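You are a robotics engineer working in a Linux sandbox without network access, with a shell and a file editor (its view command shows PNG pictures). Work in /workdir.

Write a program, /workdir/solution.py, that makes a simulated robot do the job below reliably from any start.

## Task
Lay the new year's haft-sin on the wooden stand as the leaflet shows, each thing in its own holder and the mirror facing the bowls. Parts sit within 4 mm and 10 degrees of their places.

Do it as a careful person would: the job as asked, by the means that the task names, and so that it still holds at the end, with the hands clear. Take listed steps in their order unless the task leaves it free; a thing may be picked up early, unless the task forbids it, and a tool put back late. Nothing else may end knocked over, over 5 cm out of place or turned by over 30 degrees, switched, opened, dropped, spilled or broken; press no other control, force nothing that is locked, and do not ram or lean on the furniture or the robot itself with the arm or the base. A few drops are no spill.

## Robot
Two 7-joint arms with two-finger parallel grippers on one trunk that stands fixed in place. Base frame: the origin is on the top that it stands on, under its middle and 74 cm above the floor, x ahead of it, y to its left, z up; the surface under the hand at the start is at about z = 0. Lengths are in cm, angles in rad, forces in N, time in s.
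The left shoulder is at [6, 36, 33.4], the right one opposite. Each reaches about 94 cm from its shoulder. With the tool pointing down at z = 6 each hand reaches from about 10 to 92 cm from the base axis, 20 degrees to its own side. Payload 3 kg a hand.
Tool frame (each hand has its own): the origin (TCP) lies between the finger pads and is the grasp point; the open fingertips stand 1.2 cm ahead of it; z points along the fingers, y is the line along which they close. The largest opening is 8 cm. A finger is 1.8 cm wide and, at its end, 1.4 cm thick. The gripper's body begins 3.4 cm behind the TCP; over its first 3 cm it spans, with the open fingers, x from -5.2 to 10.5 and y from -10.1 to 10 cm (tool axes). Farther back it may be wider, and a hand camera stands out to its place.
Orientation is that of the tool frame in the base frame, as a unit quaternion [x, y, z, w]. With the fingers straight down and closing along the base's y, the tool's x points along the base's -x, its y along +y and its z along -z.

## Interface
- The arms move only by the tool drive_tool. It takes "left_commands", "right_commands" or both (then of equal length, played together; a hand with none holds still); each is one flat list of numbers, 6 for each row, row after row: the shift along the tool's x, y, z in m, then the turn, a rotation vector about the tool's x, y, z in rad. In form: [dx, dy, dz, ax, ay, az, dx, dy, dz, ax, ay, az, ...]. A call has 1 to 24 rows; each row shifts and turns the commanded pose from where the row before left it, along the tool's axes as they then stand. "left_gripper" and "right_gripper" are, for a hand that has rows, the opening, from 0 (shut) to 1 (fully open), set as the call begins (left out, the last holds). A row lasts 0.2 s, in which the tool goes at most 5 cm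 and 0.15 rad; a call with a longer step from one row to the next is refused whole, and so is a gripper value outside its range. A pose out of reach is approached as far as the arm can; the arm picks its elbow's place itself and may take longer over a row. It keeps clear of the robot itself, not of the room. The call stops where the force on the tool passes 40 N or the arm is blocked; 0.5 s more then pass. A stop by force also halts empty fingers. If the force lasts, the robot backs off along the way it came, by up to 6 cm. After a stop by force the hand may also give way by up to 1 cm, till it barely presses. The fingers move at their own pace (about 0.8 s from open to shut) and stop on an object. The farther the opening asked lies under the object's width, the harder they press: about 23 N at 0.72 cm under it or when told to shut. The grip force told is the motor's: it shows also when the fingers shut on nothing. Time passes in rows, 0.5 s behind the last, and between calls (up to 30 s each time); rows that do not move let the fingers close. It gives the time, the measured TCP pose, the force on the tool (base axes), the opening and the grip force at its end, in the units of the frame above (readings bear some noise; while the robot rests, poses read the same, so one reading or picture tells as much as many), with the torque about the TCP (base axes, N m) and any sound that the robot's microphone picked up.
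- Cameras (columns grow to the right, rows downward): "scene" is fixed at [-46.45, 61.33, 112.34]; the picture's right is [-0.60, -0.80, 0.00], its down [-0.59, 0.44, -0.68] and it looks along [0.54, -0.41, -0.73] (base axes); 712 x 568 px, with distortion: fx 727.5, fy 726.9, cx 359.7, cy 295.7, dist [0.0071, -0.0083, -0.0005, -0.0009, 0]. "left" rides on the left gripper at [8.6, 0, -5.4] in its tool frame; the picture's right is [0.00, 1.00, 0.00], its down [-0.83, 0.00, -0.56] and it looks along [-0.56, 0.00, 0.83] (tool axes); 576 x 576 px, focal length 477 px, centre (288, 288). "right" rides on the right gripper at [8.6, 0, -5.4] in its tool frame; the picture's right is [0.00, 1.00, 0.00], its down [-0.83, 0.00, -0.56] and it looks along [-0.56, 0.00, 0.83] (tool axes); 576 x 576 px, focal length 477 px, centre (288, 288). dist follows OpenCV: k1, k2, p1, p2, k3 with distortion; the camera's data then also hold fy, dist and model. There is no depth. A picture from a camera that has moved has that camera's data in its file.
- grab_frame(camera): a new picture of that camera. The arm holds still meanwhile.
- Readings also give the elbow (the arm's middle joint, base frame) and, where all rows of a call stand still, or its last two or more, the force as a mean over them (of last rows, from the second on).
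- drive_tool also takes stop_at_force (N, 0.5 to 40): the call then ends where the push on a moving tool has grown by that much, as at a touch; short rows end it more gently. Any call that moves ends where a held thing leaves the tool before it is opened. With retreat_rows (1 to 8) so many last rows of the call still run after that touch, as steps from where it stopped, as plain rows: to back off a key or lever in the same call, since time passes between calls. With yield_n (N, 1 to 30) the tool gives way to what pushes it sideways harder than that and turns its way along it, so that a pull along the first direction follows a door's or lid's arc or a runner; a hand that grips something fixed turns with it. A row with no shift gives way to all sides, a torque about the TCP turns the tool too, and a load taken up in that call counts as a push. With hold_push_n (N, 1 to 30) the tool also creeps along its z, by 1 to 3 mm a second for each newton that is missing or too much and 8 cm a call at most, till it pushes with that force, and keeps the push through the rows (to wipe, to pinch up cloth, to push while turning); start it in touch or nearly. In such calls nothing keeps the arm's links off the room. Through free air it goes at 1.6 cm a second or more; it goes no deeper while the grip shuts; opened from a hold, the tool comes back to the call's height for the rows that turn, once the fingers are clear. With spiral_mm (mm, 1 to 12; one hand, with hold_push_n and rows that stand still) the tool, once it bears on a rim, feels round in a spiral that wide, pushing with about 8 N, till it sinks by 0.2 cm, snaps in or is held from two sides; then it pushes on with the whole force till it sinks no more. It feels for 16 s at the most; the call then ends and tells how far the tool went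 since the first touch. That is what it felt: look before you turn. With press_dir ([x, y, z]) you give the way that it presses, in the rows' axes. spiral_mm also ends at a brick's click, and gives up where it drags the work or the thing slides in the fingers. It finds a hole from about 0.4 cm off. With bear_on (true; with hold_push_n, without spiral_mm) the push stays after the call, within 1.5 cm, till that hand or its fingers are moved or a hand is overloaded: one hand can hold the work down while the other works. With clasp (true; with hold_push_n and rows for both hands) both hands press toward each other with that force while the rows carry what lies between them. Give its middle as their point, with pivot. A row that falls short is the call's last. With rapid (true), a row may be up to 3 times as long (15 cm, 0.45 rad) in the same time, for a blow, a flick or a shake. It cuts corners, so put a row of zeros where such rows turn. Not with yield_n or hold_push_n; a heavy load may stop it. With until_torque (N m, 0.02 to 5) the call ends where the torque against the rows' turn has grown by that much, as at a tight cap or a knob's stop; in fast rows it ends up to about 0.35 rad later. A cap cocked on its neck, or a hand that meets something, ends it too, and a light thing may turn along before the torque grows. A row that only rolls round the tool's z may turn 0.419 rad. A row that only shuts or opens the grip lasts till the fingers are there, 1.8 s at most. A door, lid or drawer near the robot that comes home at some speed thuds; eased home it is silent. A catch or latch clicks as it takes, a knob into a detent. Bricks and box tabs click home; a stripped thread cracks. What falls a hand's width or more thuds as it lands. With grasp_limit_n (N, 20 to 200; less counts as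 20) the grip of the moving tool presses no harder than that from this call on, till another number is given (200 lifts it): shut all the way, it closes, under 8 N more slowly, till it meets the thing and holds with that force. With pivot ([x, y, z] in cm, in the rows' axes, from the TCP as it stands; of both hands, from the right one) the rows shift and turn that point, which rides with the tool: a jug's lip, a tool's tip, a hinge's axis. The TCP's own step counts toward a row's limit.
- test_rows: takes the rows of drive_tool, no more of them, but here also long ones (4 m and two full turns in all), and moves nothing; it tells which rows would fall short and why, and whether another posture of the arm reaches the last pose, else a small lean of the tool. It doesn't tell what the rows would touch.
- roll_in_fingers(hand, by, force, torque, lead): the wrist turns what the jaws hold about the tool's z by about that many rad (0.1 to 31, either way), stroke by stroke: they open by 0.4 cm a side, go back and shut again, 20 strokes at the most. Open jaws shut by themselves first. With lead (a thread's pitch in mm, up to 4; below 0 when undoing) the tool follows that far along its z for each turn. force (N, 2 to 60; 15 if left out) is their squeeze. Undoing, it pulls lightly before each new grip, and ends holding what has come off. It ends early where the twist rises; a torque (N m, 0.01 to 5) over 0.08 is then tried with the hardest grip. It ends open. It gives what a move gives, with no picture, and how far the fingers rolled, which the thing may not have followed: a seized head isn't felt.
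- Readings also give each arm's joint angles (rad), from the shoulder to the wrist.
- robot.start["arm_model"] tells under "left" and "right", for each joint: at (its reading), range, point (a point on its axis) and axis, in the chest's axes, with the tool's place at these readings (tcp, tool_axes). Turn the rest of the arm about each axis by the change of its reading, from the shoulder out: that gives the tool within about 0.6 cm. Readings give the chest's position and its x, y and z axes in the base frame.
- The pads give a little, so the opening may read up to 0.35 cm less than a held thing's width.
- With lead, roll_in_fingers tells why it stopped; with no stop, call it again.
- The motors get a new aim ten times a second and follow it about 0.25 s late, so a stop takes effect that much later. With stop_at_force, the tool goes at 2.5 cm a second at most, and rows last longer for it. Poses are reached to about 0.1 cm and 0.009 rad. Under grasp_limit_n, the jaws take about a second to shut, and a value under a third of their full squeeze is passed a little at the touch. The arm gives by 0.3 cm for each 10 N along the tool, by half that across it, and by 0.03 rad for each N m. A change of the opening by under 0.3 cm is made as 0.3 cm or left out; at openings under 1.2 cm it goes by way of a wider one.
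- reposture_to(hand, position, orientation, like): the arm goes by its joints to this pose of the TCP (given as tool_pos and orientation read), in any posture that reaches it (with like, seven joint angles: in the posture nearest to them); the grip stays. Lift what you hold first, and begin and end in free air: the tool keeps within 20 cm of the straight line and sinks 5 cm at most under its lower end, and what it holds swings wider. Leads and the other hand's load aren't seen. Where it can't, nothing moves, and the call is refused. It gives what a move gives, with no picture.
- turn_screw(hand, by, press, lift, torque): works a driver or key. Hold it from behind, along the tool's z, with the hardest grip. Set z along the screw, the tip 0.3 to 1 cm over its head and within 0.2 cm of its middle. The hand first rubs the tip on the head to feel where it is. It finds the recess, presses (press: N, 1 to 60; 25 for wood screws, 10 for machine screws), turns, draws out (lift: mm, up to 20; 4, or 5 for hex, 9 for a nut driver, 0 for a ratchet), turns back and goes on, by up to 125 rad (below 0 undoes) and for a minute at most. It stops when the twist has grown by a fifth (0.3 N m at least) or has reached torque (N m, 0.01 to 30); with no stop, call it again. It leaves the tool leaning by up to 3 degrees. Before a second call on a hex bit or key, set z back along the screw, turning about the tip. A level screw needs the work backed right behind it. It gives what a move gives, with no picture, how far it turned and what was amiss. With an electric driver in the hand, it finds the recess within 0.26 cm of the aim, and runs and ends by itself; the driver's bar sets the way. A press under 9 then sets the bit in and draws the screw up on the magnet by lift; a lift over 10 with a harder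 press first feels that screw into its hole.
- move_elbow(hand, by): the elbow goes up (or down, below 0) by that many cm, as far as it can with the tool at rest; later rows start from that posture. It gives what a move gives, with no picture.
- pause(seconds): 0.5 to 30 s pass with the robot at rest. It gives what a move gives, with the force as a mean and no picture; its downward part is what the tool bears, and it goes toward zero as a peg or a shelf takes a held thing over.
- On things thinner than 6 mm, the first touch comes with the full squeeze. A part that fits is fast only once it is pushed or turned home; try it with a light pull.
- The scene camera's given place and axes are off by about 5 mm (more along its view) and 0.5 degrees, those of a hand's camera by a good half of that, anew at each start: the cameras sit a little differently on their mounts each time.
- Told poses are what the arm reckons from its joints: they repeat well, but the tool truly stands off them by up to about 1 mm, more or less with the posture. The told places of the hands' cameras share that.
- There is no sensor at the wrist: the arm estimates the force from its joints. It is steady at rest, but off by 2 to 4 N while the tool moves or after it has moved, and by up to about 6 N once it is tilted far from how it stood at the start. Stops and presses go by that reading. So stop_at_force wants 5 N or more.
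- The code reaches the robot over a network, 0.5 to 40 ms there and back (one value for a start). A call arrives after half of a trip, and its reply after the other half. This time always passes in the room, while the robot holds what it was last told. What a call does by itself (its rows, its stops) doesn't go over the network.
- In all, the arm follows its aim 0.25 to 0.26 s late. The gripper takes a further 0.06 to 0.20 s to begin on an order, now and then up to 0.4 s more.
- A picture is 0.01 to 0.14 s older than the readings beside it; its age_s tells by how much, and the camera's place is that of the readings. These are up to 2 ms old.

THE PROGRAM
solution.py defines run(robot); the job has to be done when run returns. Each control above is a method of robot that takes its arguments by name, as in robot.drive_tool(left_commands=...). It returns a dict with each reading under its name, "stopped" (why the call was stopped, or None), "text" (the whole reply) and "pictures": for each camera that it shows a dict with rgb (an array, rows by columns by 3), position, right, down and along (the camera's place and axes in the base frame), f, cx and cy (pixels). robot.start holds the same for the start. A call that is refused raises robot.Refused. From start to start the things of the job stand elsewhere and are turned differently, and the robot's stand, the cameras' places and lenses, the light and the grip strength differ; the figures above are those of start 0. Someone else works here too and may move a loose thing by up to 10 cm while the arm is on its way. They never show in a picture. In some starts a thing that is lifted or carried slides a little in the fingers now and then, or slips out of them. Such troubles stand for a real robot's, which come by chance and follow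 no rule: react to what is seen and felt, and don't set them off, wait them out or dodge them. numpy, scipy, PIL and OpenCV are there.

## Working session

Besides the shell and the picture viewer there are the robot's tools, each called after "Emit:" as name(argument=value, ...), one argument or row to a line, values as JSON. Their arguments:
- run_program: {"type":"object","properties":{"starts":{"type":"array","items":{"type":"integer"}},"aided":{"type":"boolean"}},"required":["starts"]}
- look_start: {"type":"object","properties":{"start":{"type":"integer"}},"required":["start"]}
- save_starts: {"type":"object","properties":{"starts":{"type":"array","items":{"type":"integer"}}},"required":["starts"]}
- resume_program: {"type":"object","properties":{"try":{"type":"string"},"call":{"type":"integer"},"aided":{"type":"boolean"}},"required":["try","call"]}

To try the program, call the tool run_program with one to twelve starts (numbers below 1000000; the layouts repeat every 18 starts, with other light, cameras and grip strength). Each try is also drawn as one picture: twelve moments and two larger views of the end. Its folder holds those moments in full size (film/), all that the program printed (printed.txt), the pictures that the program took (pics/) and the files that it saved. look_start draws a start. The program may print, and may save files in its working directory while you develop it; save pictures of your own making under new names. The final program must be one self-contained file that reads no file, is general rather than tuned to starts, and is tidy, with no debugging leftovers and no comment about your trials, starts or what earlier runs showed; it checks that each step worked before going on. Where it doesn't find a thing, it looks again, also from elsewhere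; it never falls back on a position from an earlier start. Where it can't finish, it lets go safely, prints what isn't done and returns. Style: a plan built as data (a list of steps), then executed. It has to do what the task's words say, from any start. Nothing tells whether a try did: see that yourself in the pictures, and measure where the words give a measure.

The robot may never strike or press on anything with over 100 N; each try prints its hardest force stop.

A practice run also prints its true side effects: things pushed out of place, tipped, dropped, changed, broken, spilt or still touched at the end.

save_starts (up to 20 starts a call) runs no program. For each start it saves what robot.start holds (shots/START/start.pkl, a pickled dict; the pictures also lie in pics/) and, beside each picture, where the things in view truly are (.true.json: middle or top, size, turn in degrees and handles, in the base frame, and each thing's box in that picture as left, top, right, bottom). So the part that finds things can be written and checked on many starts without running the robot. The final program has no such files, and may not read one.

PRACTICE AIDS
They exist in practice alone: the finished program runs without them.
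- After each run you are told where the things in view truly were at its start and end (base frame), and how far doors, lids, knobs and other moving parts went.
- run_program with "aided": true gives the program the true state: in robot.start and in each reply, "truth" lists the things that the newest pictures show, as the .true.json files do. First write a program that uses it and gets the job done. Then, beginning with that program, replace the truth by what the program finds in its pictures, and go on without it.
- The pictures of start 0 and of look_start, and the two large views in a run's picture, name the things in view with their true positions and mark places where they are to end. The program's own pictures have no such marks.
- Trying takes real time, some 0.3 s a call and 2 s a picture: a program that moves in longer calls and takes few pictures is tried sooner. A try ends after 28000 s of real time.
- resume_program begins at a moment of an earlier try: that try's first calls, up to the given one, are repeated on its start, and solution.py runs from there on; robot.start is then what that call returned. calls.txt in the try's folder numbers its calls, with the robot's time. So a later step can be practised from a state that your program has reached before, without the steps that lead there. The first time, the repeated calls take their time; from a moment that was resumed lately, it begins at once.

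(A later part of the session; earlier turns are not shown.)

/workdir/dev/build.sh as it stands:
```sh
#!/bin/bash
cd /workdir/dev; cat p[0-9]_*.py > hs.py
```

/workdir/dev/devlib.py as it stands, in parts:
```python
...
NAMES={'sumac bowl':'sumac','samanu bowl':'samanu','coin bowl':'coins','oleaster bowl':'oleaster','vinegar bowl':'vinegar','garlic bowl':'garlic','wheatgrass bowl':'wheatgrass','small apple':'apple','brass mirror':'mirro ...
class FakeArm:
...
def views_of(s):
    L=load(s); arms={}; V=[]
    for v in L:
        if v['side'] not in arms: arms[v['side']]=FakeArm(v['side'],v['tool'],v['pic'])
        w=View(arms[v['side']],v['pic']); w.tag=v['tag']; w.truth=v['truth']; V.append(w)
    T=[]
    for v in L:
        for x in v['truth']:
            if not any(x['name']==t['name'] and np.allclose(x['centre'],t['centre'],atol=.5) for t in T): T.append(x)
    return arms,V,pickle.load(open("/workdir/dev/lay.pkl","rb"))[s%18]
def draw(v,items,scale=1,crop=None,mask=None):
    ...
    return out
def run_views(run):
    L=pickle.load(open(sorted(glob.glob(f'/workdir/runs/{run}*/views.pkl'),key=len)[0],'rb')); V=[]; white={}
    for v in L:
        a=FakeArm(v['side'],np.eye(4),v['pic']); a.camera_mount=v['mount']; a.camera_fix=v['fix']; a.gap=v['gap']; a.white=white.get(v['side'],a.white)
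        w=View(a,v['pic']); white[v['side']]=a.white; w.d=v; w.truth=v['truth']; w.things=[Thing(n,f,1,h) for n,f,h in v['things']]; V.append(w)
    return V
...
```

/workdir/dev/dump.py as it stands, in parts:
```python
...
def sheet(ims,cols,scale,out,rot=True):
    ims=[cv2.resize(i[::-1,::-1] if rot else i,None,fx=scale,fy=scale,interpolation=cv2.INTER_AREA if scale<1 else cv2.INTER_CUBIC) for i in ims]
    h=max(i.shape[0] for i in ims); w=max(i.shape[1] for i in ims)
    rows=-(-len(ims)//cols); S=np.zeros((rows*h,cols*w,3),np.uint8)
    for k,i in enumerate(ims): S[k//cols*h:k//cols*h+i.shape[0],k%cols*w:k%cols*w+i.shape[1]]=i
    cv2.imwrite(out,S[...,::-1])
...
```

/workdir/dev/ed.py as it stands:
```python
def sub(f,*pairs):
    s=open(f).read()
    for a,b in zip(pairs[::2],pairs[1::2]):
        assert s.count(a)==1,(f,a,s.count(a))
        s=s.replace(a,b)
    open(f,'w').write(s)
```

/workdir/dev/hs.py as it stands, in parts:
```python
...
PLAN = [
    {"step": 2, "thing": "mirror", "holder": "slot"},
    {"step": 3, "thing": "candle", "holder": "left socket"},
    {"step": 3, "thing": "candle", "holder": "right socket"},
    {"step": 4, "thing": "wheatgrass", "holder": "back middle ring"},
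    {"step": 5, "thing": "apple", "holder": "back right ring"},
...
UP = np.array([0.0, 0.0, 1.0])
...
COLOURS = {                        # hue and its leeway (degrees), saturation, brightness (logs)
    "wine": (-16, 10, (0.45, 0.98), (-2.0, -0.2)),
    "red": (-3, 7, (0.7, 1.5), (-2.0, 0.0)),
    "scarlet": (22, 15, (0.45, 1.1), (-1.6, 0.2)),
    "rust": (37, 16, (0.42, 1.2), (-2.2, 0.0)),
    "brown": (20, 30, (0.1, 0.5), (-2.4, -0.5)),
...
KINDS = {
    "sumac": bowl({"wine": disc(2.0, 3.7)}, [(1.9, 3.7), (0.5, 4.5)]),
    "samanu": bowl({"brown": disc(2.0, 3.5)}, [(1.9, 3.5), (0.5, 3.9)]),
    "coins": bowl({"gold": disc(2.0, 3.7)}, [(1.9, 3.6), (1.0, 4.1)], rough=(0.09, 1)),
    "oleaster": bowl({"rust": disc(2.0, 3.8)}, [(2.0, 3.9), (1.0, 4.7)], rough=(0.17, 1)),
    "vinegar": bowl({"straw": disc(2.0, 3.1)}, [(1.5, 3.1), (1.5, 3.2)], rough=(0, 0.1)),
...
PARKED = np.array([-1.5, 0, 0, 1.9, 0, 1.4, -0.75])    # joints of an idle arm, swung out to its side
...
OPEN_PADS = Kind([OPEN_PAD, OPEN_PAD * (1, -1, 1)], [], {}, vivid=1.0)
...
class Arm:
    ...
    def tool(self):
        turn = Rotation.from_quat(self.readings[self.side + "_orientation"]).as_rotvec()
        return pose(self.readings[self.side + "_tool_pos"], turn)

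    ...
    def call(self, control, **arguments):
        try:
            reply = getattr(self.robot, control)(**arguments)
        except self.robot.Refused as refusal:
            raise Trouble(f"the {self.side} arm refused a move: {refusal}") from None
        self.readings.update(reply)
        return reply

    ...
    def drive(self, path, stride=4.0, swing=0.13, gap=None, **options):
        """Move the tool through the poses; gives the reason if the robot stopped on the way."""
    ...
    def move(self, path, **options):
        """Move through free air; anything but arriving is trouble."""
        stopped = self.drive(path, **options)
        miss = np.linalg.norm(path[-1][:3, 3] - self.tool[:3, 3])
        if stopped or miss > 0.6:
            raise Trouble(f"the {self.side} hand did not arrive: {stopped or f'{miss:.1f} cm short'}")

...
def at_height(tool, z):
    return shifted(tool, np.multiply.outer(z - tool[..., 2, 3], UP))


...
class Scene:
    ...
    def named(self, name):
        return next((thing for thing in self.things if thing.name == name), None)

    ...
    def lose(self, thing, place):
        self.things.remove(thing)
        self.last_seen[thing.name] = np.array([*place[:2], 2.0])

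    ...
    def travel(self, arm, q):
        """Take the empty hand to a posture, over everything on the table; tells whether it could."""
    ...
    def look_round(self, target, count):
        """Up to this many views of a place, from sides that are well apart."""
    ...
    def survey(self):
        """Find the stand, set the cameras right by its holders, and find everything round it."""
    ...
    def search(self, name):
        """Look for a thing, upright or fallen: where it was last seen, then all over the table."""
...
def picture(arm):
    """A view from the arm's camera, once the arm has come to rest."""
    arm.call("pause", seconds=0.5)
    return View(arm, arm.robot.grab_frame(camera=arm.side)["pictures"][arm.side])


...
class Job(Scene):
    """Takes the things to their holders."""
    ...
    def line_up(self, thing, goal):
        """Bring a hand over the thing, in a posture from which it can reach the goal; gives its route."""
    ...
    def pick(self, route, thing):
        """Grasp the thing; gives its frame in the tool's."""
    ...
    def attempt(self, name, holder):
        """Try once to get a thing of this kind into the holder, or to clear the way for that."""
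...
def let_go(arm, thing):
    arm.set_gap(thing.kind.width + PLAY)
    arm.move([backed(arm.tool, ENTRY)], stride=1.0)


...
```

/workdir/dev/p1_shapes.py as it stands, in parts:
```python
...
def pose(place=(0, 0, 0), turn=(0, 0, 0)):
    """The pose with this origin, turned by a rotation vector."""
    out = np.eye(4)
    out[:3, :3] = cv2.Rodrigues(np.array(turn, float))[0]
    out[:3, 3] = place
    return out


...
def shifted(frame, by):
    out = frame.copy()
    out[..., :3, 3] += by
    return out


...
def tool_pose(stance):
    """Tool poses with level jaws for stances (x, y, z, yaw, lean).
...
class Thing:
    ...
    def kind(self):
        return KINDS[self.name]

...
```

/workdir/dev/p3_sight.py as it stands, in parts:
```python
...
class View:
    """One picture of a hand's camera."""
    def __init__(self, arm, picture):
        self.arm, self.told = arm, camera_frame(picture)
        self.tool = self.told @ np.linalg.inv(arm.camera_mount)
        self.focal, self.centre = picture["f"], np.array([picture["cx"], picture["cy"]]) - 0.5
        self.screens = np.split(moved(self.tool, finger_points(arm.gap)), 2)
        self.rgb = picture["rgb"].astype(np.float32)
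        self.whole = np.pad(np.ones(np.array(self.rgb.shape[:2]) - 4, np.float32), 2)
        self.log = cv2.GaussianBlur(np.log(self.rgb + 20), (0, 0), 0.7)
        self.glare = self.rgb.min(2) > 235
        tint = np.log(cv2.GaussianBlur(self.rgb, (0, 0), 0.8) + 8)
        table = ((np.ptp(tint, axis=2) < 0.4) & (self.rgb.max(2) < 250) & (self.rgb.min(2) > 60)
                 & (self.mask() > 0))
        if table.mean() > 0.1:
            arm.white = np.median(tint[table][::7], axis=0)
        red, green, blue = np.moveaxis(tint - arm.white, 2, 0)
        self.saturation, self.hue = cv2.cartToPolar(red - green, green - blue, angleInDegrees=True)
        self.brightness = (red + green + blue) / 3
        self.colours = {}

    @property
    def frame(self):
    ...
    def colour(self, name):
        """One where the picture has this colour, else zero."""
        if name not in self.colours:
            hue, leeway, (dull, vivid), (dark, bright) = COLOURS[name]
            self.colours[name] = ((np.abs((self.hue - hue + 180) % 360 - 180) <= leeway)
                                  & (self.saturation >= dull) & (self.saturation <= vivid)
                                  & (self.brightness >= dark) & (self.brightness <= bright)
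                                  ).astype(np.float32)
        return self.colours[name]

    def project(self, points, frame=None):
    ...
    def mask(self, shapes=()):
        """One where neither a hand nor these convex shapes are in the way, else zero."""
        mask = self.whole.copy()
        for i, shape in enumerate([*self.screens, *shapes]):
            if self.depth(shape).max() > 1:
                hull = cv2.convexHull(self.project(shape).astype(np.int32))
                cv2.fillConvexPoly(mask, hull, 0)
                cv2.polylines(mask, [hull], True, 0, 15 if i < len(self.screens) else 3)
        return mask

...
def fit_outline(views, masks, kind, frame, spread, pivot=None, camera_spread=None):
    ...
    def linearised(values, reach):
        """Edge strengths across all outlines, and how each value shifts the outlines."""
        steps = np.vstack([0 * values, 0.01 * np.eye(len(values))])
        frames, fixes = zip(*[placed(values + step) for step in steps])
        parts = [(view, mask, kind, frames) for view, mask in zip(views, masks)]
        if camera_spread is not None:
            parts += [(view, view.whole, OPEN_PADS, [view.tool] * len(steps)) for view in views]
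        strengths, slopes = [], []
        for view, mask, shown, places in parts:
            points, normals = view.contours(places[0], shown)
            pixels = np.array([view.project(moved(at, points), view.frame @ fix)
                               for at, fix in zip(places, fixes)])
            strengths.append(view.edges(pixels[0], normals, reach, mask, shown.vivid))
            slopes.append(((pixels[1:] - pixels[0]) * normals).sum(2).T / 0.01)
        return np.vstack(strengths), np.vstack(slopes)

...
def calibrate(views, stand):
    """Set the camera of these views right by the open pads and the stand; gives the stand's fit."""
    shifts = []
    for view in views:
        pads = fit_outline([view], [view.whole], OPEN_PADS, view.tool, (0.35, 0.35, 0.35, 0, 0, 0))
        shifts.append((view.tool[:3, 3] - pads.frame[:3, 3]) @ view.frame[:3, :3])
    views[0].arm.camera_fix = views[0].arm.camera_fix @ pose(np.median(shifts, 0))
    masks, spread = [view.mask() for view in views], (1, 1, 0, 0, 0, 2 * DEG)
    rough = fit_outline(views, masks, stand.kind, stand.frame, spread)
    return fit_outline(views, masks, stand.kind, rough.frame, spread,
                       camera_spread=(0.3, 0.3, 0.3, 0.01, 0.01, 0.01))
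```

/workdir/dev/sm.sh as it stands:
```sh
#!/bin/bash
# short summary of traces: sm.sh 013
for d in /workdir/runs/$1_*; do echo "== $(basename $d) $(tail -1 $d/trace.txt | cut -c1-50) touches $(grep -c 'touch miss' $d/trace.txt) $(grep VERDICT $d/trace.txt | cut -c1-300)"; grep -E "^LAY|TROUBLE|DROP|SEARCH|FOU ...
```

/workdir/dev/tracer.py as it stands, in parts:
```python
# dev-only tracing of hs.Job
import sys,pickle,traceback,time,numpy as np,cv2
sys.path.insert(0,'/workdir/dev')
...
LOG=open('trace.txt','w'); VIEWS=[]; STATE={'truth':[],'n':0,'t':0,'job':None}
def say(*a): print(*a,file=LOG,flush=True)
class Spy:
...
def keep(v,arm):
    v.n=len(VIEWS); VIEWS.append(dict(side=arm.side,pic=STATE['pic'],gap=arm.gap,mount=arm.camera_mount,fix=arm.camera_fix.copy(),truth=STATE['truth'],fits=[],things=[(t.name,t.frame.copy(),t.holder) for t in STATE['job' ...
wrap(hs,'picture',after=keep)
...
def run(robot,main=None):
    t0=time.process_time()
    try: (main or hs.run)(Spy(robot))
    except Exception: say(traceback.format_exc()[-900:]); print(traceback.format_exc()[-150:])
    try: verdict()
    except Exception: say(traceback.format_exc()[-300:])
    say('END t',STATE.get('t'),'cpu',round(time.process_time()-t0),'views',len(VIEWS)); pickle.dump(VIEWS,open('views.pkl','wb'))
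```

```bash
cd /workdir/dev; export OMP_NUM_THREADS=1 OPENBLAS_NUM_THREADS=1; dmesg 2>/dev/null | grep -i -E "killed|oom" | tail -4 | cut -c1-200
python - <<'E'
from ed import sub
sub('p3_sight.py',
'''        self.rgb = picture["rgb"].astype(np.float32)
        self.whole = np.pad(np.ones(np.array(self.rgb.shape[:2]) - 4, np.float32), 2)
        self.log = cv2.GaussianBlur(np.log(self.rgb + 20), (0, 0), 0.7)
        self.glare = self.rgb.min(2) > 235
        tint = np.log(cv2.GaussianBlur(self.rgb, (0, 0), 0.8) + 8)
        table = ((np.ptp(tint, axis=2) < 0.4) & (self.rgb.max(2) < 250) & (self.rgb.min(2) > 60)
                 & (self.mask() > 0))
        if table.mean() > 0.1:
            arm.white = np.median(tint[table][::7], axis=0)
        red, green, blue = np.moveaxis(tint - arm.white, 2, 0)
        self.saturation, self.hue = cv2.cartToPolar(red - green, green - blue, angleInDegrees=True)
        self.brightness = (red + green + blue) / 3
        self.colours = {}
''','''        rgb = picture["rgb"].astype(np.float32)
        self.log = cv2.GaussianBlur(np.log(rgb + 20), (0, 0), 0.7)
        self.glare = rgb.min(2) > 235
        tint = np.log(cv2.GaussianBlur(rgb, (0, 0), 0.8) + 8)
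        table = (np.ptp(tint, axis=2) < 0.4) & (rgb.max(2) < 250) & (rgb.min(2) > 60) & (self.mask() > 0)
        if table.mean() > 0.1:
            arm.white = np.median(tint[table][::7], axis=0)
        red, green, blue = np.moveaxis(tint - arm.white, 2, 0)
        saturation, hue = cv2.cartToPolar(red - green, green - blue, angleInDegrees=True)
        self.brightness = (red + green + blue) / 3
        self.colours = {name: np.packbits((np.abs((hue - middle + 180) % 360 - 180) <= leeway)
                                          & (saturation >= dull) & (saturation <= vivid)
                                          & (self.brightness >= dark) & (self.brightness <= bright))
                        for name, (middle, leeway, (dull, vivid), (dark, bright)) in COLOURS.items()}
''',
'''        if name not in self.colours:
            hue, leeway, (dull, vivid), (dark, bright) = COLOURS[name]
            self.colours[name] = ((np.abs((self.hue - hue + 180) % 360 - 180) <= leeway)
                                  & (self.saturation >= dull) & (self.saturation <= vivid)
                                  & (self.brightness >= dark) & (self.brightness <= bright)
                                  ).astype(np.float32)
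        return self.colours[name]
''','''        bits = np.unpackbits(self.colours[name], count=self.glare.size)
        return bits.reshape(self.glare.shape).astype(np.float32)

    def whole(self):
        """The mask that leaves out only the picture's border."""
        return np.pad(np.ones(np.array(self.glare.shape) - 4, np.float32), 2)
''',
'mask = self.whole.copy()','mask = self.whole()',
'(view, view.whole, OPEN_PADS,','(view, view.whole(), OPEN_PADS,',
'[view], [view.whole], OPEN_PADS','[view], [view.whole()], OPEN_PADS')
sub('devlib.py',
"w=View(arms[v['side']],v['pic']);","w=View(arms[v['side']],v['pic']); w.rgb=v['pic']['rgb'];",
"def run_views(run):","def run_views(run,only=None):",
"""    for v in L:
        a=FakeArm(v['side'],np.eye(4)""","""    for i,v in enumerate(L):
        if only is not None and i not in only and i>8: V.append(None); continue
        a=FakeArm(v['side'],np.eye(4)""",
"w=View(a,v['pic']); white","w=View(a,v['pic']); w.rgb=v['pic']['rgb']; white")
sub('tracer.py',
"import sys,pickle,","import resource,faulthandler,sys,pickle,",
"def say(*a)","faulthandler.enable(LOG)\ndef say(*a)",
"pic=STATE['pic'],gap","pic=dict(STATE['pic'],rgb=cv2.imencode('.png',STATE['pic']['rgb'])[1]),gap",
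"'views',len(VIEWS)); pickle","'views',len(VIEWS),'MB',resource.getrusage(0).ru_maxrss//1024); pickle")
sub('devlib.py',"        a=FakeArm(v['side'],np.eye(4),v['pic']);","        if v['pic']['rgb'].ndim<3: v['pic']['rgb']=cv2.imdecode(v['pic']['rgb'],1)\n        a=FakeArm(v['side'],np.eye(4),v['pic']);")
E
./build.sh; sed -i 's/cut -c1-50)/cut -c1-60)/' sm.sh; python -c "
from devlib import *
V=run_views('022_start7')
for i in (22,23,24): print(i,V[i].d['gap'],V[i].tool[:3,3],[(t['centre'],t['tilt'],t['foot_top_z']) for t in V[i].truth if 'taper' in t['name']])
A=[draw(V[23],[(f[3],KINDS[f[1]]) for f in V[23].d['fits'] if f[1]=='candle']),V[26].rgb.astype('u1')]
W=run_views('022_start8',range(30,38))
for i in (31,32,33,34,35): print(i,W[i].d['gap'],W[i].tool[:3,3],[(t['centre'],t['tilt'],t['foot_top_z']) for t in W[i].truth if 'wheat' in t['name']])
A+=[draw(W[i],[(f[3],KINDS[f[1]]) for f in W[i].d['fits'] if f[1]=='wheatgrass'][:1]) for i in (32,34)]+[W[35].rgb.astype('u1'),W[36].rgb.astype('u1')]
sheet(A,3,.8,'a.png')
"
```

```text
22 3.29 [42.02 29.35 14.72] [([41.6, 42.3, 6.3], 0, [0.8, 11.8]), ([42.1, 29.3, 6.3], 0, [0.8, 11.8])]
23 1.09 [40.77 16.42 14.68] [([41.6, 42.3, 6.3], 0, [0.8, 11.8]), ([41.4, 17.6, 9.5], 16, [3.8, 15.1])]
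24 7.99 [29.2   8.99 30.2 ] [([41.6, 42.3, 6.3], 0, [0.8, 11.8]), ([36.3, 18.6, 2.7], 90, [1.6, 3.8])]
31 7.08 [60.43 -4.64  6.64] [([65.5, -6.4, 4.4], 0, [0.0, 8.8])]
32 5.48 [ 33.93 -19.91   8.67] [([34.2, -20.1, 9.3], 4, [4.7, 13.9])]
33 5.48 [ 33.91 -19.74   8.64] [([34.2, -19.9, 9.3], 6, [4.5, 14.1])]
34 8.0 [ 45.22 -13.66  33.11] [([34.2, -19.9, 9.3], 6, [4.5, 14.1])]
35 7.08 [ 30.15 -16.6    9.28] [([37.5, -24.9, 4.6], 93, [1.5, 7.6])]
```

View /workdir/dev/a.png

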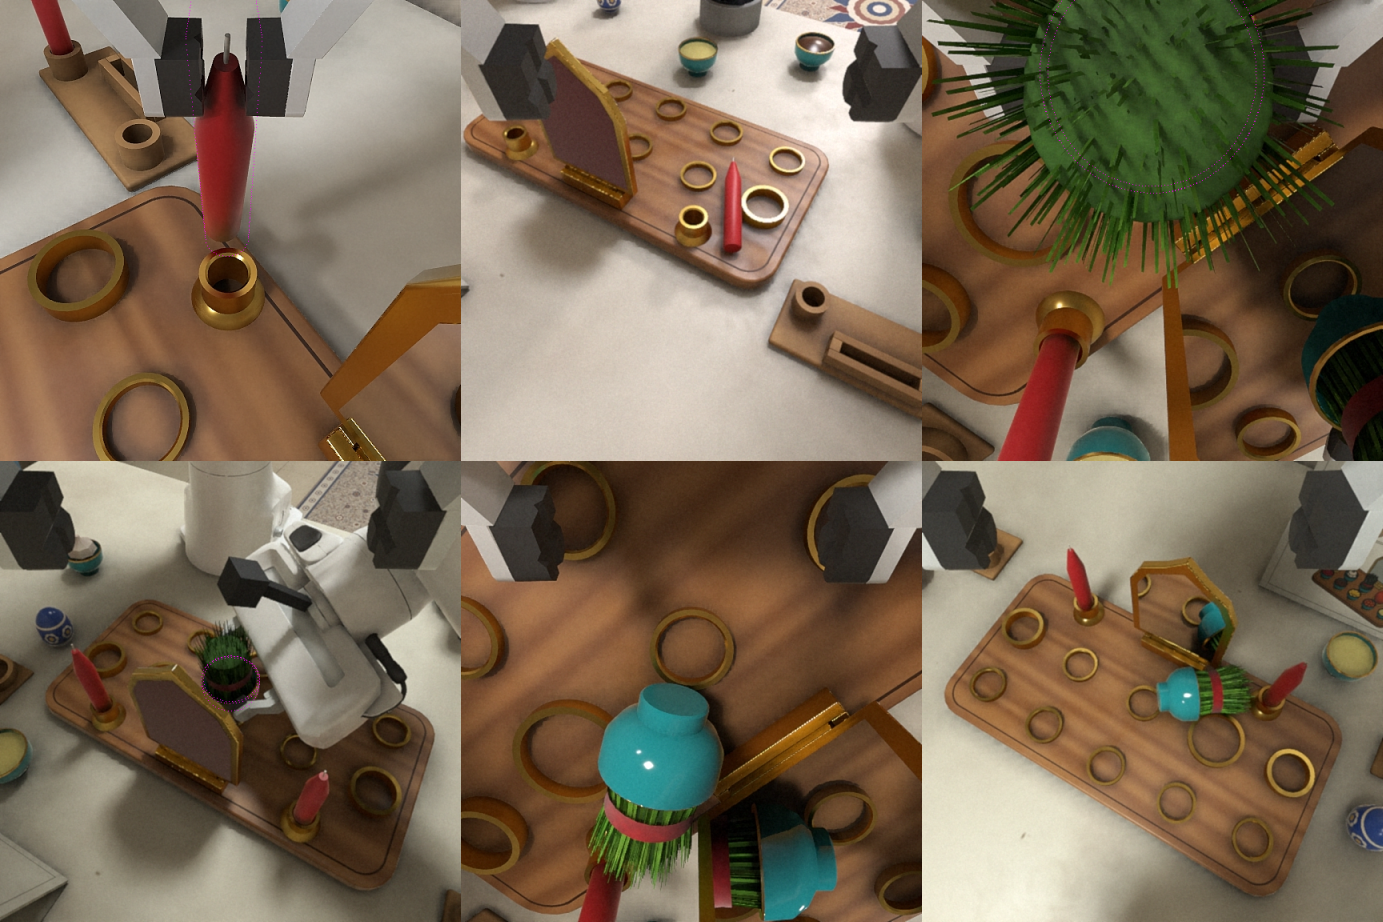

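```bash
cd /workdir/dev; export OMP_NUM_THREADS=1 OPENBLAS_NUM_THREADS=1; cat > t_slid.py <<'E'
import re,sys,glob,numpy as np
np.set_printoptions(precision=2,suppress=True)
for run in sys.argv[1:]:
  for f in sorted(glob.glob(f'/workdir/runs/{run}_*/trace.txt')):
    out=[];first=False
    for l in open(f):
        if l.startswith('  held'): first=True
        if l.startswith('LAY'): name=l.split()[1]
        if 'DROP' in l: out.append(f'{name} DROP'+l.split('at')[1].strip())
        m=re.search(r'sight_in_hand (.*) q.* change \[(.*?)\] tilt (\S+) err \[(.*?)\] truetilt (\d+)',l)
        if m and first:
            first=False; c=np.array(m[2].split(),float); e=np.array(m[4].split(),float)
            if int(m[5])>2 or abs(c[2]-e[2])>.3 or np.hypot(*c[:2])>.35 or np.hypot(*e[:2])>.35: out.append(f'{m[1]} change{c[:3]} err{e} tilt {m[3]}/{m[5]}')
    print(f.split('/')[3],*out,sep=' | ')
E
python t_slid.py 019 021 022; sed -n '/LAY garlic/,/LAY garlic/p' ../runs/022_start0/trace.txt | head -8 | cut -c1-200; sed -n '/LAY coins/,$p' ../runs/022_start1/trace.txt | grep -v -E "sits|stand" | head -20 | cut -c1-170
```

```text
019_start3 | wheatgrass change[ 0. -0.  0.] err[0.03 0.07 0.53] tilt 0.0/3
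019_start4
021_start3
021_start4 | garlic change[ 0.01 -0.01  0.08] err[0.09 0.02 0.33] tilt 6.6/6
022_start0 | candle DROP[41.6, 49.37, 14.84] | wheatgrass change[ 0.  0. -0.] err[-0.1  -0.01  0.17] tilt 0.7/4 | garlic DROP[31.31, 0.35, 16.81]
022_start1 | apple change[ 0.16 -0.02 -0.26] err[-0.05  0.44 -0.38] tilt 1.0/0
022_start2 | garlic change[-0.54  0.03  0.33] err[0.09 0.31 0.39] tilt 3.4/0 | garlic change[ 0.14 -0.   -0.22] err[ 0.05 -0.06  0.24] tilt 0.0/1
022_start5
022_start6
022_start7 | candle change[ 0.01 -0.    0.02] err[-0.56 -1.08  2.87] tilt 1.5/16
022_start8 | wheatgrass change[-0.  0.  0.] err[ 0.05 -0.09  0.47] tilt 0.0/4
022_start9
LAY garlic back left ring t 419.7 call 269
  route ('left', array([  27.87,  -19.27,   16.85, -100.  ,    0.  ]), array([ 34.52,  18.54,  16.85, -96.  ,   0.  ]), np.float64(7.4))
   v[51] pick garlic q0.92 a0.70 change [-0.04 -0.03  0.    0.    0.    0.  ] tilt 0.0 err [0.04 0.02 0.  ] truetilt 0
  held [-0.07  0.    3.42] gap 5.45
   DROP at [31.31, 0.35, 16.81]
  TROUBLE the left hand did not arrive: stopped in row 12 (left hand): the held thing left the tool; the commanded pose is now the measured one t 448.3 call 285
   v52 stand a0.96 [-0.02 -0.    0.  ]
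   v52 stand a0.96 [-0.03  0.    0.  ]
LAY coins third front ring t 787.0 call 441
  route None
  MAKE WAY
  route ('right', array([ 15.  , -50.77,  23.62, -40.  , -60.  ]), array([ 57.  ,   0.  ,  23.62, 100.  , -60.  ]), np.float64(10.8))
   v[71] pick coins q1.00 a0.74 change [-0.04 -0.01  0.    0.    0.    0.  ] tilt 0.0 err [-0.07  0.02  0.  ] truetilt 0
  held [-2.91  0.    1.72] gap 5.49
   v[72] sight_in_hand coins q0.90 a0.85 change [ 0.16 -0.03  0.02  0.18  4.75  0.  ] tilt 4.7 err [ 0.07 -0.02  0.12] truetilt 0
   touch miss [ 0.   -0.12  0.14] gap 5.49 True
LAY coins third front ring t 852.8 call 467
  route ('left', array([  57.  ,   -0.12,   18.01, -120.  ,    0.  ]), array([  26.37,  -10.02,   18.01, -136.  ,    0.  ]), np.float64(3.6))
   v[74] pick coins q0.00 a0.04 change [0.07 0.09 0.   0.   0.   0.  ] tilt 0.3 err [ 2.43 -4.65  0.14] truetilt 0
  TROUBLE the coins is not under the hand t 877.7 call 481
LAY coins third front ring t 900.5 call 493
  route ('left', array([  54.31,    4.75,   12.62, -100.  ,    0.  ]), array([  26.37,  -10.02,   12.62, -136.  ,    0.  ]), np.float64(2.5))
   v[79] pick coins q1.00 a0.71 change [-0.07 -0.04  0.    0.    0.    0.  ] tilt 0.0 err [-0.09 -0.04  0.  ] truetilt 0
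  held [0.1  0.   3.38] gap 5.45
   v[80] sight_in_hand coins q0.81 a0.57 change [ 0.06  0.    0.07  0.42 -0.24 -0.  ] tilt 0.9 err [-0.13 -0.03  0.08] truetilt 0
   touch miss [-0.01 -0.09  0.02] gap 5.45 True
LAY inspect t 951.7 call 524
VERDICT ok [33.2, -10.0, 2.1] apple [ 0.  -0.4  0. ] tilt 0 yellow egg [-0.1  0.2  0. ] tilt 0
```

```bash
cd /workdir/dev
cat > x_drop.py <<'E'
# practice experiments: wheatgrass grasp variants / own deliberate drops
import os,tracer
from tracer import *
S=int(os.getcwd().split('start')[-1]); rng=np.random.default_rng(S)
def truth_of(job,arm,name,near):
    for cam in (arm.side,'scene'):
        arm.robot.grab_frame(camera=cam)
        tr=[t for t in STATE['truth'] if NAMES.get(t['name'])==name and not any(o.name==name and o.holder and np.linalg.norm(o.middle-t['centre'])<1.5 for o in job.things)]
        if tr: return min(tr,key=lambda t:np.linalg.norm(np.array(t['centre'])-near))
def grass(robot):
    job=Job(robot); job.survey(); th=job.named('wheatgrass'); k=th.kind
    for lean,short,grip in [(-58,.5,3.2),(-62,.5,3.2),(-62,.75,3.3),(-66,.5,3.5),(-54,.5,3.2),(-58,.8,3.3),(-62,.3,3.2)]:
        k.leans,k.short,k.grip=(lean,),short,grip
        route=job.line_up(th,job.goal('back middle ring'))
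        if not route: say('V',lean,short,grip,'no route'); continue
        arm=route.arm; out=[]; og=arm.set_gap
        def note():
            t=truth_of(job,arm,'wheatgrass',th.middle); out.append((t['centre'],t['tilt']))
        def sg(g): note(); out.append(arm.readings[arm.side+'_ft_force']); og(g); note()
        note(); arm.set_gap=sg; job.pick(route,th); arm.set_gap=og; g=arm.tool
        arm.move([shifted(g,6*UP)],stride=1.5); note(); arm.move([shifted(g,(3,3,8)),shifted(g,6*UP)],stride=3); note()
        arm.move([shifted(g,UP)],stride=1.5); arm.drive([shifted(g,-UP)],stride=.2,stop_at_force=6); let_go(arm,th)
        say('V',lean,short,grip,*out)
def drops(robot):
    job=Job(robot); job.survey()
    for step in PLAN:
        try:
            if rng.random()<(.55 if step['thing']!='mirror' else .7) and step['thing']!='apple' : job.attempt(step['thing'],step['holder']); continue
            goal=job.goal(step['holder']); th=min((t for t in job.things if t.name==step['thing'] and not t.holder),key=lambda t:np.linalg.norm(t.place-goal[:3,3]))
            route=job.line_up(th,goal)
            if not route: continue
            arm=route.arm; way=tool_pose(route.carry); job.pick(route,th); arm.move([at_height(arm.tool,way[0,2,3])],stride=1.5)
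            k=rng.integers(1,11); arm.move(way[:k],stride=3,swing=.1); at=arm.tool[:3,3]
            arm.drive(way[k-1:],stride=3,swing=.1,gap=th.kind.width+1); arm.call('pause',seconds=3)
            job.lose(th,at); job.travel(arm,PARKED); t=truth_of(job,arm,th.name,at); n=len(VIEWS)
            if not t: job.look_round(at*(1,1,0),2); t=truth_of(job,arm,th.name,at)
            if t: n=len(VIEWS); job.look_round(np.array(t['centre'])+rng.normal(0,1,3)*(1,1,0),4)
            say('D',th.name,'from',at,'to',t and (t['centre'],t['tilt']),'views',n,len(VIEWS))
            if t:
                for v in VIEWS[n:]: v['fallen']=(th.name,t)
                th.frame=pose(np.array(t['centre'])-th.kind.middle); th.holder='junk'; job.things.append(th)
        except Trouble: pass
def run(robot): tracer.run(robot,grass if S in(8,0) else drops)
E
cat > ../solution.py <<'E'
import sys
sys.path.insert(0,'/workdir/dev')
from x_drop import run
E
cat wrapper.py
```

```text
import sys; sys.path.insert(0,'/workdir/dev')
from tracer import run
```

Emit:
run_program(
  starts=[8,10,12,14,16,17],
  aided=true,
)

```text
start 8: the program ran to its end; ended at 325 s after 256 calls; force stops 0; side effects: none; picture: runs/023_start8/film.png
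truly, at the start (base frame, cm): sumac bowl middle [15.5, -67.3, 2.3], turned 118.0 degrees; samanu bowl middle [24.1, 25.6, 2.0], turned -133.0 degrees; coin bowl middle [30.7, -69.8, 2.0], turned -56.0 degrees; oleaster bowl middle [15.1, 11.9, 2.4], turned -169.0 degrees; vinegar bowl middle [50.1, -37.2, 1.8], turned 76.0 degrees; garlic bowl middle [21.5, -52.1, 2.9], turned 41.0 degrees; wheatgrass bowl middle [65.5, -6.4, 4.4], turned 50.0 degrees; small apple middle [33.4, 14.6, 2.6], turned 105.0 degrees; brass mirror middle [44.1, 14.0, 9.1], turned -87.0 degrees; red taper candle middle [40.7, 20.3, 6.3], turned -87.0 degrees; blue wooden egg middle [34.3, -45.6, 2.7], turned 36.0 degrees; red taper candle middle [41.4, 7.3, 6.3], turned -87.0 degrees; yellow wooden egg middle [50.9, -47.3, 2.7], turned -96.0 degrees; egg rest middle [43.0, -51.5, 1.0], turned -90.0 degrees; leaflet middle [65.6, -45.1, 13.3], turned -88.0 degrees; candle holder middle [42.3, 13.9, 1.4], turned -87.0 degrees
truly, at the end (base frame, cm): sumac bowl middle [15.5, -67.3, 2.3], turned 118.0 degrees; samanu bowl middle [24.1, 25.6, 2.0], turned -133.0 degrees; coin bowl middle [30.7, -69.8, 2.0], turned -56.0 degrees; oleaster bowl middle [15.1, 11.9, 2.4], turned -169.0 degrees; vinegar bowl middle [50.1, -37.2, 1.8], turned 76.0 degrees; garlic bowl middle [21.5, -52.1, 2.9], turned 41.0 degrees; wheatgrass bowl middle [65.3, -6.5, 4.4], turned 53.0 degrees; small apple middle [33.4, 14.6, 2.6], turned 105.0 degrees; brass mirror middle [44.1, 14.0, 9.1], turned -87.0 degrees; red taper candle middle [40.7, 20.3, 6.3], turned -87.0 degrees; blue wooden egg middle [34.3, -45.6, 2.7], turned 36.0 degrees; red taper candle middle [41.4, 7.3, 6.3], turned -87.0 degrees; yellow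 wooden egg middle [50.9, -47.3, 2.7], turned -96.0 degrees; candle holder middle [42.3, 13.9, 1.4], turned -87.0 degrees; wooden stand middle [33.2, -20.0, 2.1], turned -90.0 degrees; leaflet middle [65.6, -45.1, 13.3], turned -88.0 degrees

start 10: the program ran to its end; ended at 957 s after 613 calls; force stops 0; side effects: none; picture: runs/023_start10/film.png
truly, at the start (base frame, cm): sumac bowl middle [16.6, -23.4, 2.3], turned -80.0 degrees; coin bowl middle [40.7, -59.5, 2.0], turned 96.0 degrees; oleaster bowl middle [32.9, 43.5, 2.4], turned -33.0 degrees; garlic bowl middle [31.9, -56.2, 2.9], turned 3.0 degrees; wheatgrass bowl middle [22.0, 21.1, 4.4], turned 6.0 degrees; small apple middle [35.9, 29.4, 2.6], turned 115.0 degrees; brass mirror middle [54.3, 20.9, 9.1], turned -73.0 degrees; red taper candle middle [49.6, 26.3, 6.3], turned -73.0 degrees; blue wooden egg middle [49.1, -10.2, 2.7], turned 2.0 degrees; red taper candle middle [53.4, 13.9, 6.3], turned -73.0 degrees; yellow wooden egg middle [24.7, -41.4, 2.7], turned -8.0 degrees; leaflet middle [65.6, -40.6, 13.3], turned -87.0 degrees; candle holder middle [52.6, 20.4, 1.4], turned -73.0 degrees; wooden stand middle [33.2, -10.0, 2.1], turned -90.0 degrees; egg rest middle [43.0, -41.5, 1.0], turned -90.0 degrees
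truly, at the end (base frame, cm): sumac bowl middle [8.9, -12.0, 2.3], turned -123.0 degrees; coin bowl middle [26.4, -9.9, 3.8], turned -141.0 degrees; oleaster bowl middle [42.5, 29.8, 2.4], turned -46.0 degrees; vinegar bowl middle [27.5, -26.0, 3.6], turned -89.0 degrees; garlic bowl middle [31.7, -7.0, 4.3], turned 60.0 degrees; wheatgrass bowl middle [15.7, 21.6, 2.8], turned 109.0 degrees; small apple middle [39.2, 18.6, 2.6], turned 102.0 degrees; brass mirror middle [52.4, 22.0, 5.3], turned -52.0 degrees; red taper candle middle [49.6, 26.2, 6.3], turned -74.0 degrees; blue wooden egg middle [57.1, 4.8, 1.9], turned 114.0 degrees; red taper candle middle [53.7, 12.8, 7.1], turned -52.0 degrees; yellow wooden egg middle [31.2, -36.3, 1.9], turned -39.0 degrees; wooden stand middle [33.2, -10.0, 2.1], turned -90.0 degrees; egg rest middle [43.0, -41.5, 1.0], turned -90.0 degrees; candle holder middle [52.6, 20.4, 1.4], turned -73.0 degrees

start 12: the program ran to its end; ended at 926 s after 580 calls; force stops 0; side effects: none; picture: runs/023_start12/film.png
truly, at the start (base frame, cm): sumac bowl middle [32.4, -35.2, 2.3], turned -35.0 degrees; samanu bowl middle [29.3, 29.1, 2.0], turned -13.0 degrees; coin bowl middle [38.7, -46.6, 2.0], turned 133.0 degrees; oleaster bowl middle [9.9, 8.1, 2.4], turned 2.0 degrees; garlic bowl middle [16.8, -20.5, 2.9], turned 62.0 degrees; wheatgrass bowl middle [10.1, -1.2, 4.4], turned -75.0 degrees; small apple middle [32.4, 43.1, 2.6], turned -139.0 degrees; brass mirror middle [55.1, 20.1, 9.1], turned -111.0 degrees; red taper candle middle [54.7, 27.3, 6.3], turned -111.0 degrees; blue wooden egg middle [28.1, -25.6, 2.7], turned 16.0 degrees; red taper candle middle [50.0, 15.2, 6.3], turned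 -111.0 degrees; yellow wooden egg middle [49.9, -21.3, 2.7], turned 15.0 degrees; leaflet middle [65.9, -22.5, 13.3], turned -88.0 degrees; egg rest middle [43.0, -31.5, 1.0], turned -90.0 degrees; candle holder middle [53.5, 20.8, 1.4], turned -111.0 degrees; wooden stand middle [33.2, 0.0, 2.1], turned -90.0 degrees
truly, at the end (base frame, cm):

start 14: the program ran to its end; ended at 854 s after 524 calls; force stops 0; side effects: none; picture: runs/023_start14/film.png
truly, at the start (base frame, cm): sumac bowl middle [14.3, 13.8, 2.3], turned -78.0 degrees; samanu bowl middle [54.0, 43.1, 2.0], turned 166.0 degrees; coin bowl middle [14.4, -22.7, 2.0], turned 147.0 degrees; oleaster bowl middle [32.9, 31.3, 2.4], turned 158.0 degrees; vinegar bowl middle [30.2, -23.6, 1.8], turned 41.0 degrees; garlic bowl middle [17.4, -10.4, 2.9], turned -121.0 degrees; small apple middle [55.4, 17.4, 2.6], turned 22.0 degrees; brass mirror middle [44.6, 42.0, 9.1], turned -87.0 degrees; red taper candle middle [41.3, 48.3, 6.3], turned -87.0 degrees; blue wooden egg middle [48.8, -3.3, 2.7], turned 13.0 degrees; red taper candle middle [42.0, 35.3, 6.3], turned -87.0 degrees; yellow wooden egg middle [50.0, -28.3, 2.7], turned 116.0 degrees; candle holder middle [42.8, 41.9, 1.4], turned -87.0 degrees; wooden stand middle [33.2, 5.0, 2.1], turned -90.0 degrees; leaflet middle [64.6, -19.7, 13.3], turned -88.0 degrees
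truly, at the end (base frame, cm): sumac bowl middle [10.8, 16.7, 2.3], turned -107.0 degrees; samanu bowl middle [26.7, 13.1, 3.8], turned 114.0 degrees; coin bowl middle [26.4, 5.0, 3.8], turned 175.0 degrees; oleaster bowl middle [25.5, -2.9, 4.9], turned 176.0 degrees; vinegar bowl middle [30.8, -21.5, 1.8], turned -6.0 degrees; garlic bowl middle [17.0, -11.4, 2.9], turned -121.0 degrees; wheatgrass bowl middle [37.2, 7.4, 4.6], turned -173.0 degrees; brass mirror middle [47.0, 9.6, 5.2], turned 89.0 degrees; red taper candle middle [34.7, 28.7, 0.9], turned 104.0 degrees; blue wooden egg middle [34.3, 14.0, 4.5], turned 58.0 degrees; red taper candle middle [40.8, 16.4, 7.3], turned -116.0 degrees; yellow wooden egg middle [34.9, -11.6, 4.5], turned 115.0 degrees; wooden stand middle [33.2, 5.0, 2.1], turned -90.0 degrees

start 16: the program ran to its end; ended at 906 s after 551 calls; force stops 0; side effects: none; picture: runs/023_start16/film.png
truly, at the start (base frame, cm): sumac bowl middle [27.3, -45.6, 2.3], turned -44.0 degrees; samanu bowl middle [24.3, 36.9, 2.0], turned -87.0 degrees; coin bowl middle [16.7, -15.2, 2.0], turned 146.0 degrees; oleaster bowl middle [21.1, 25.2, 2.4], turned 93.0 degrees; vinegar bowl middle [25.5, -30.1, 1.8], turned 19.0 degrees; garlic bowl middle [42.7, -47.4, 2.9], turned 74.0 degrees; wheatgrass bowl middle [64.3, 21.1, 4.4], turned 115.0 degrees; small apple middle [52.5, 8.1, 2.6], turned -53.0 degrees; brass mirror middle [44.9, 32.4, 9.1], turned -92.0 degrees; red taper candle middle [42.1, 39.0, 6.3], turned -92.0 degrees; blue wooden egg middle [48.3, -9.7, 2.7], turned 154.0 degrees; red taper candle middle [41.7, 26.0, 6.3], turned -92.0 degrees; yellow wooden egg middle [50.5, -43.2, 2.7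], turned 96.0 degrees; leaflet middle [65.6, -28.5, 13.3], turned -90.0 degrees; candle holder middle [43.1, 32.4, 1.4], turned -92.0 degrees; egg rest middle [43.0, -31.5, 1.0], turned -90.0 degrees
truly, at the end (base frame, cm): sumac bowl middle [27.6, 16.0, 4.1], turned -44.0 degrees; samanu bowl middle [26.8, 8.0, 3.8], turned 113.0 degrees; coin bowl middle [17.5, -13.5, 2.0], turned 147.0 degrees; oleaster bowl middle [18.9, 5.7, 2.4], turned -18.0 degrees; vinegar bowl middle [27.4, -17.5, 4.3], turned 96.0 degrees; garlic bowl middle [42.9, -47.2, 2.9], turned 69.0 degrees; wheatgrass bowl middle [34.3, 0.1, 6.2], turned -149.0 degrees; small apple middle [32.3, 11.7, 4.4], turned -111.0 degrees; brass mirror middle [41.2, 0.0, 10.1], turned -90.0 degrees; red taper candle middle [40.8, -11.5, 7.3], turned -152.0 degrees; blue wooden egg middle [32.1, -4.3, 4.5], turned 120.0 degrees; red taper candle middle [40.8, 11.5, 7.3], turned -95.0 degrees; yellow wooden egg middle [49.5, -38.7, 1.9], turned -62.0 degrees; wooden stand middle [33.2, 0.0, 2.1], turned -90.0 degrees; egg rest middle [43.0, -31.5, 1.0], turned -90.0 degrees

start 17: the program ran to its end; ended at 731 s after 463 calls; force stops 0; side effects: none; picture: runs/023_start17/film.png
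truly, at the start (base frame, cm): sumac bowl middle [17.9, -56.9, 2.3], turned 54.0 degrees; samanu bowl middle [29.2, 19.1, 2.0], turned -112.0 degrees; coin bowl middle [26.3, -53.6, 2.0], turned -179.0 degrees; oleaster bowl middle [27.2, 31.7, 2.4], turned 77.0 degrees; wheatgrass bowl middle [11.2, 7.0, 4.4], turned 28.0 degrees; small apple middle [37.6, 41.5, 2.6], turned 119.0 degrees; brass mirror middle [52.5, 13.8, 9.1], turned -96.0 degrees; red taper candle middle [50.1, 20.6, 6.3], turned -96.0 degrees; blue wooden egg middle [50.1, -23.0, 2.7], turned -8.0 degrees; red taper candle middle [48.9, 7.7, 6.3], turned -96.0 degrees; yellow wooden egg middle [44.6, -54.0, 2.7], turned -165.0 degrees; leaflet middle [64.7, -36.9, 13.3], turned -91.0 degrees; candle holder middle [50.7, 14.0, 1.4], turned -96.0 degrees; egg rest middle [43.0, -41.5, 1.0], turned -90.0 degrees; wooden stand middle [33.2, -10.0, 2.1], turned -90.0 degrees
truly, at the end (base frame, cm): sumac bowl middle [27.5, 6.1, 4.1], turned 93.0 degrees; samanu bowl middle [29.0, 17.2, 2.0], turned -109.0 degrees; coin bowl middle [26.4, -9.9, 3.8], turned -102.0 degrees; oleaster bowl middle [42.1, 17.5, 2.4], turned -44.0 degrees; vinegar bowl middle [27.5, -26.0, 3.6], turned 128.0 degrees; garlic bowl middle [16.0, -23.4, 2.9], turned 79.0 degrees; wheatgrass bowl middle [17.9, -3.2, 2.8], turned 23.0 degrees; small apple middle [37.3, 35.4, 2.6], turned 108.0 degrees; brass mirror middle [62.6, 11.5, 0.4], turned -94.0 degrees; red taper candle middle [50.0, 20.6, 6.3], turned -96.0 degrees; blue wooden egg middle [35.1, 6.1, 4.4], turned 12.0 degrees; yellow wooden egg middle [51.4, -61.2, 1.9], turned -144.0 degrees; wooden stand middle [33.2, -10.0, 2.1], turned -90.0 degrees; candle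 holder middle [50.6, 14.0, 1.4], turned -96.0 degrees; egg rest middle [43.0, -41.5, 1.0], turned -90.0 degrees
```

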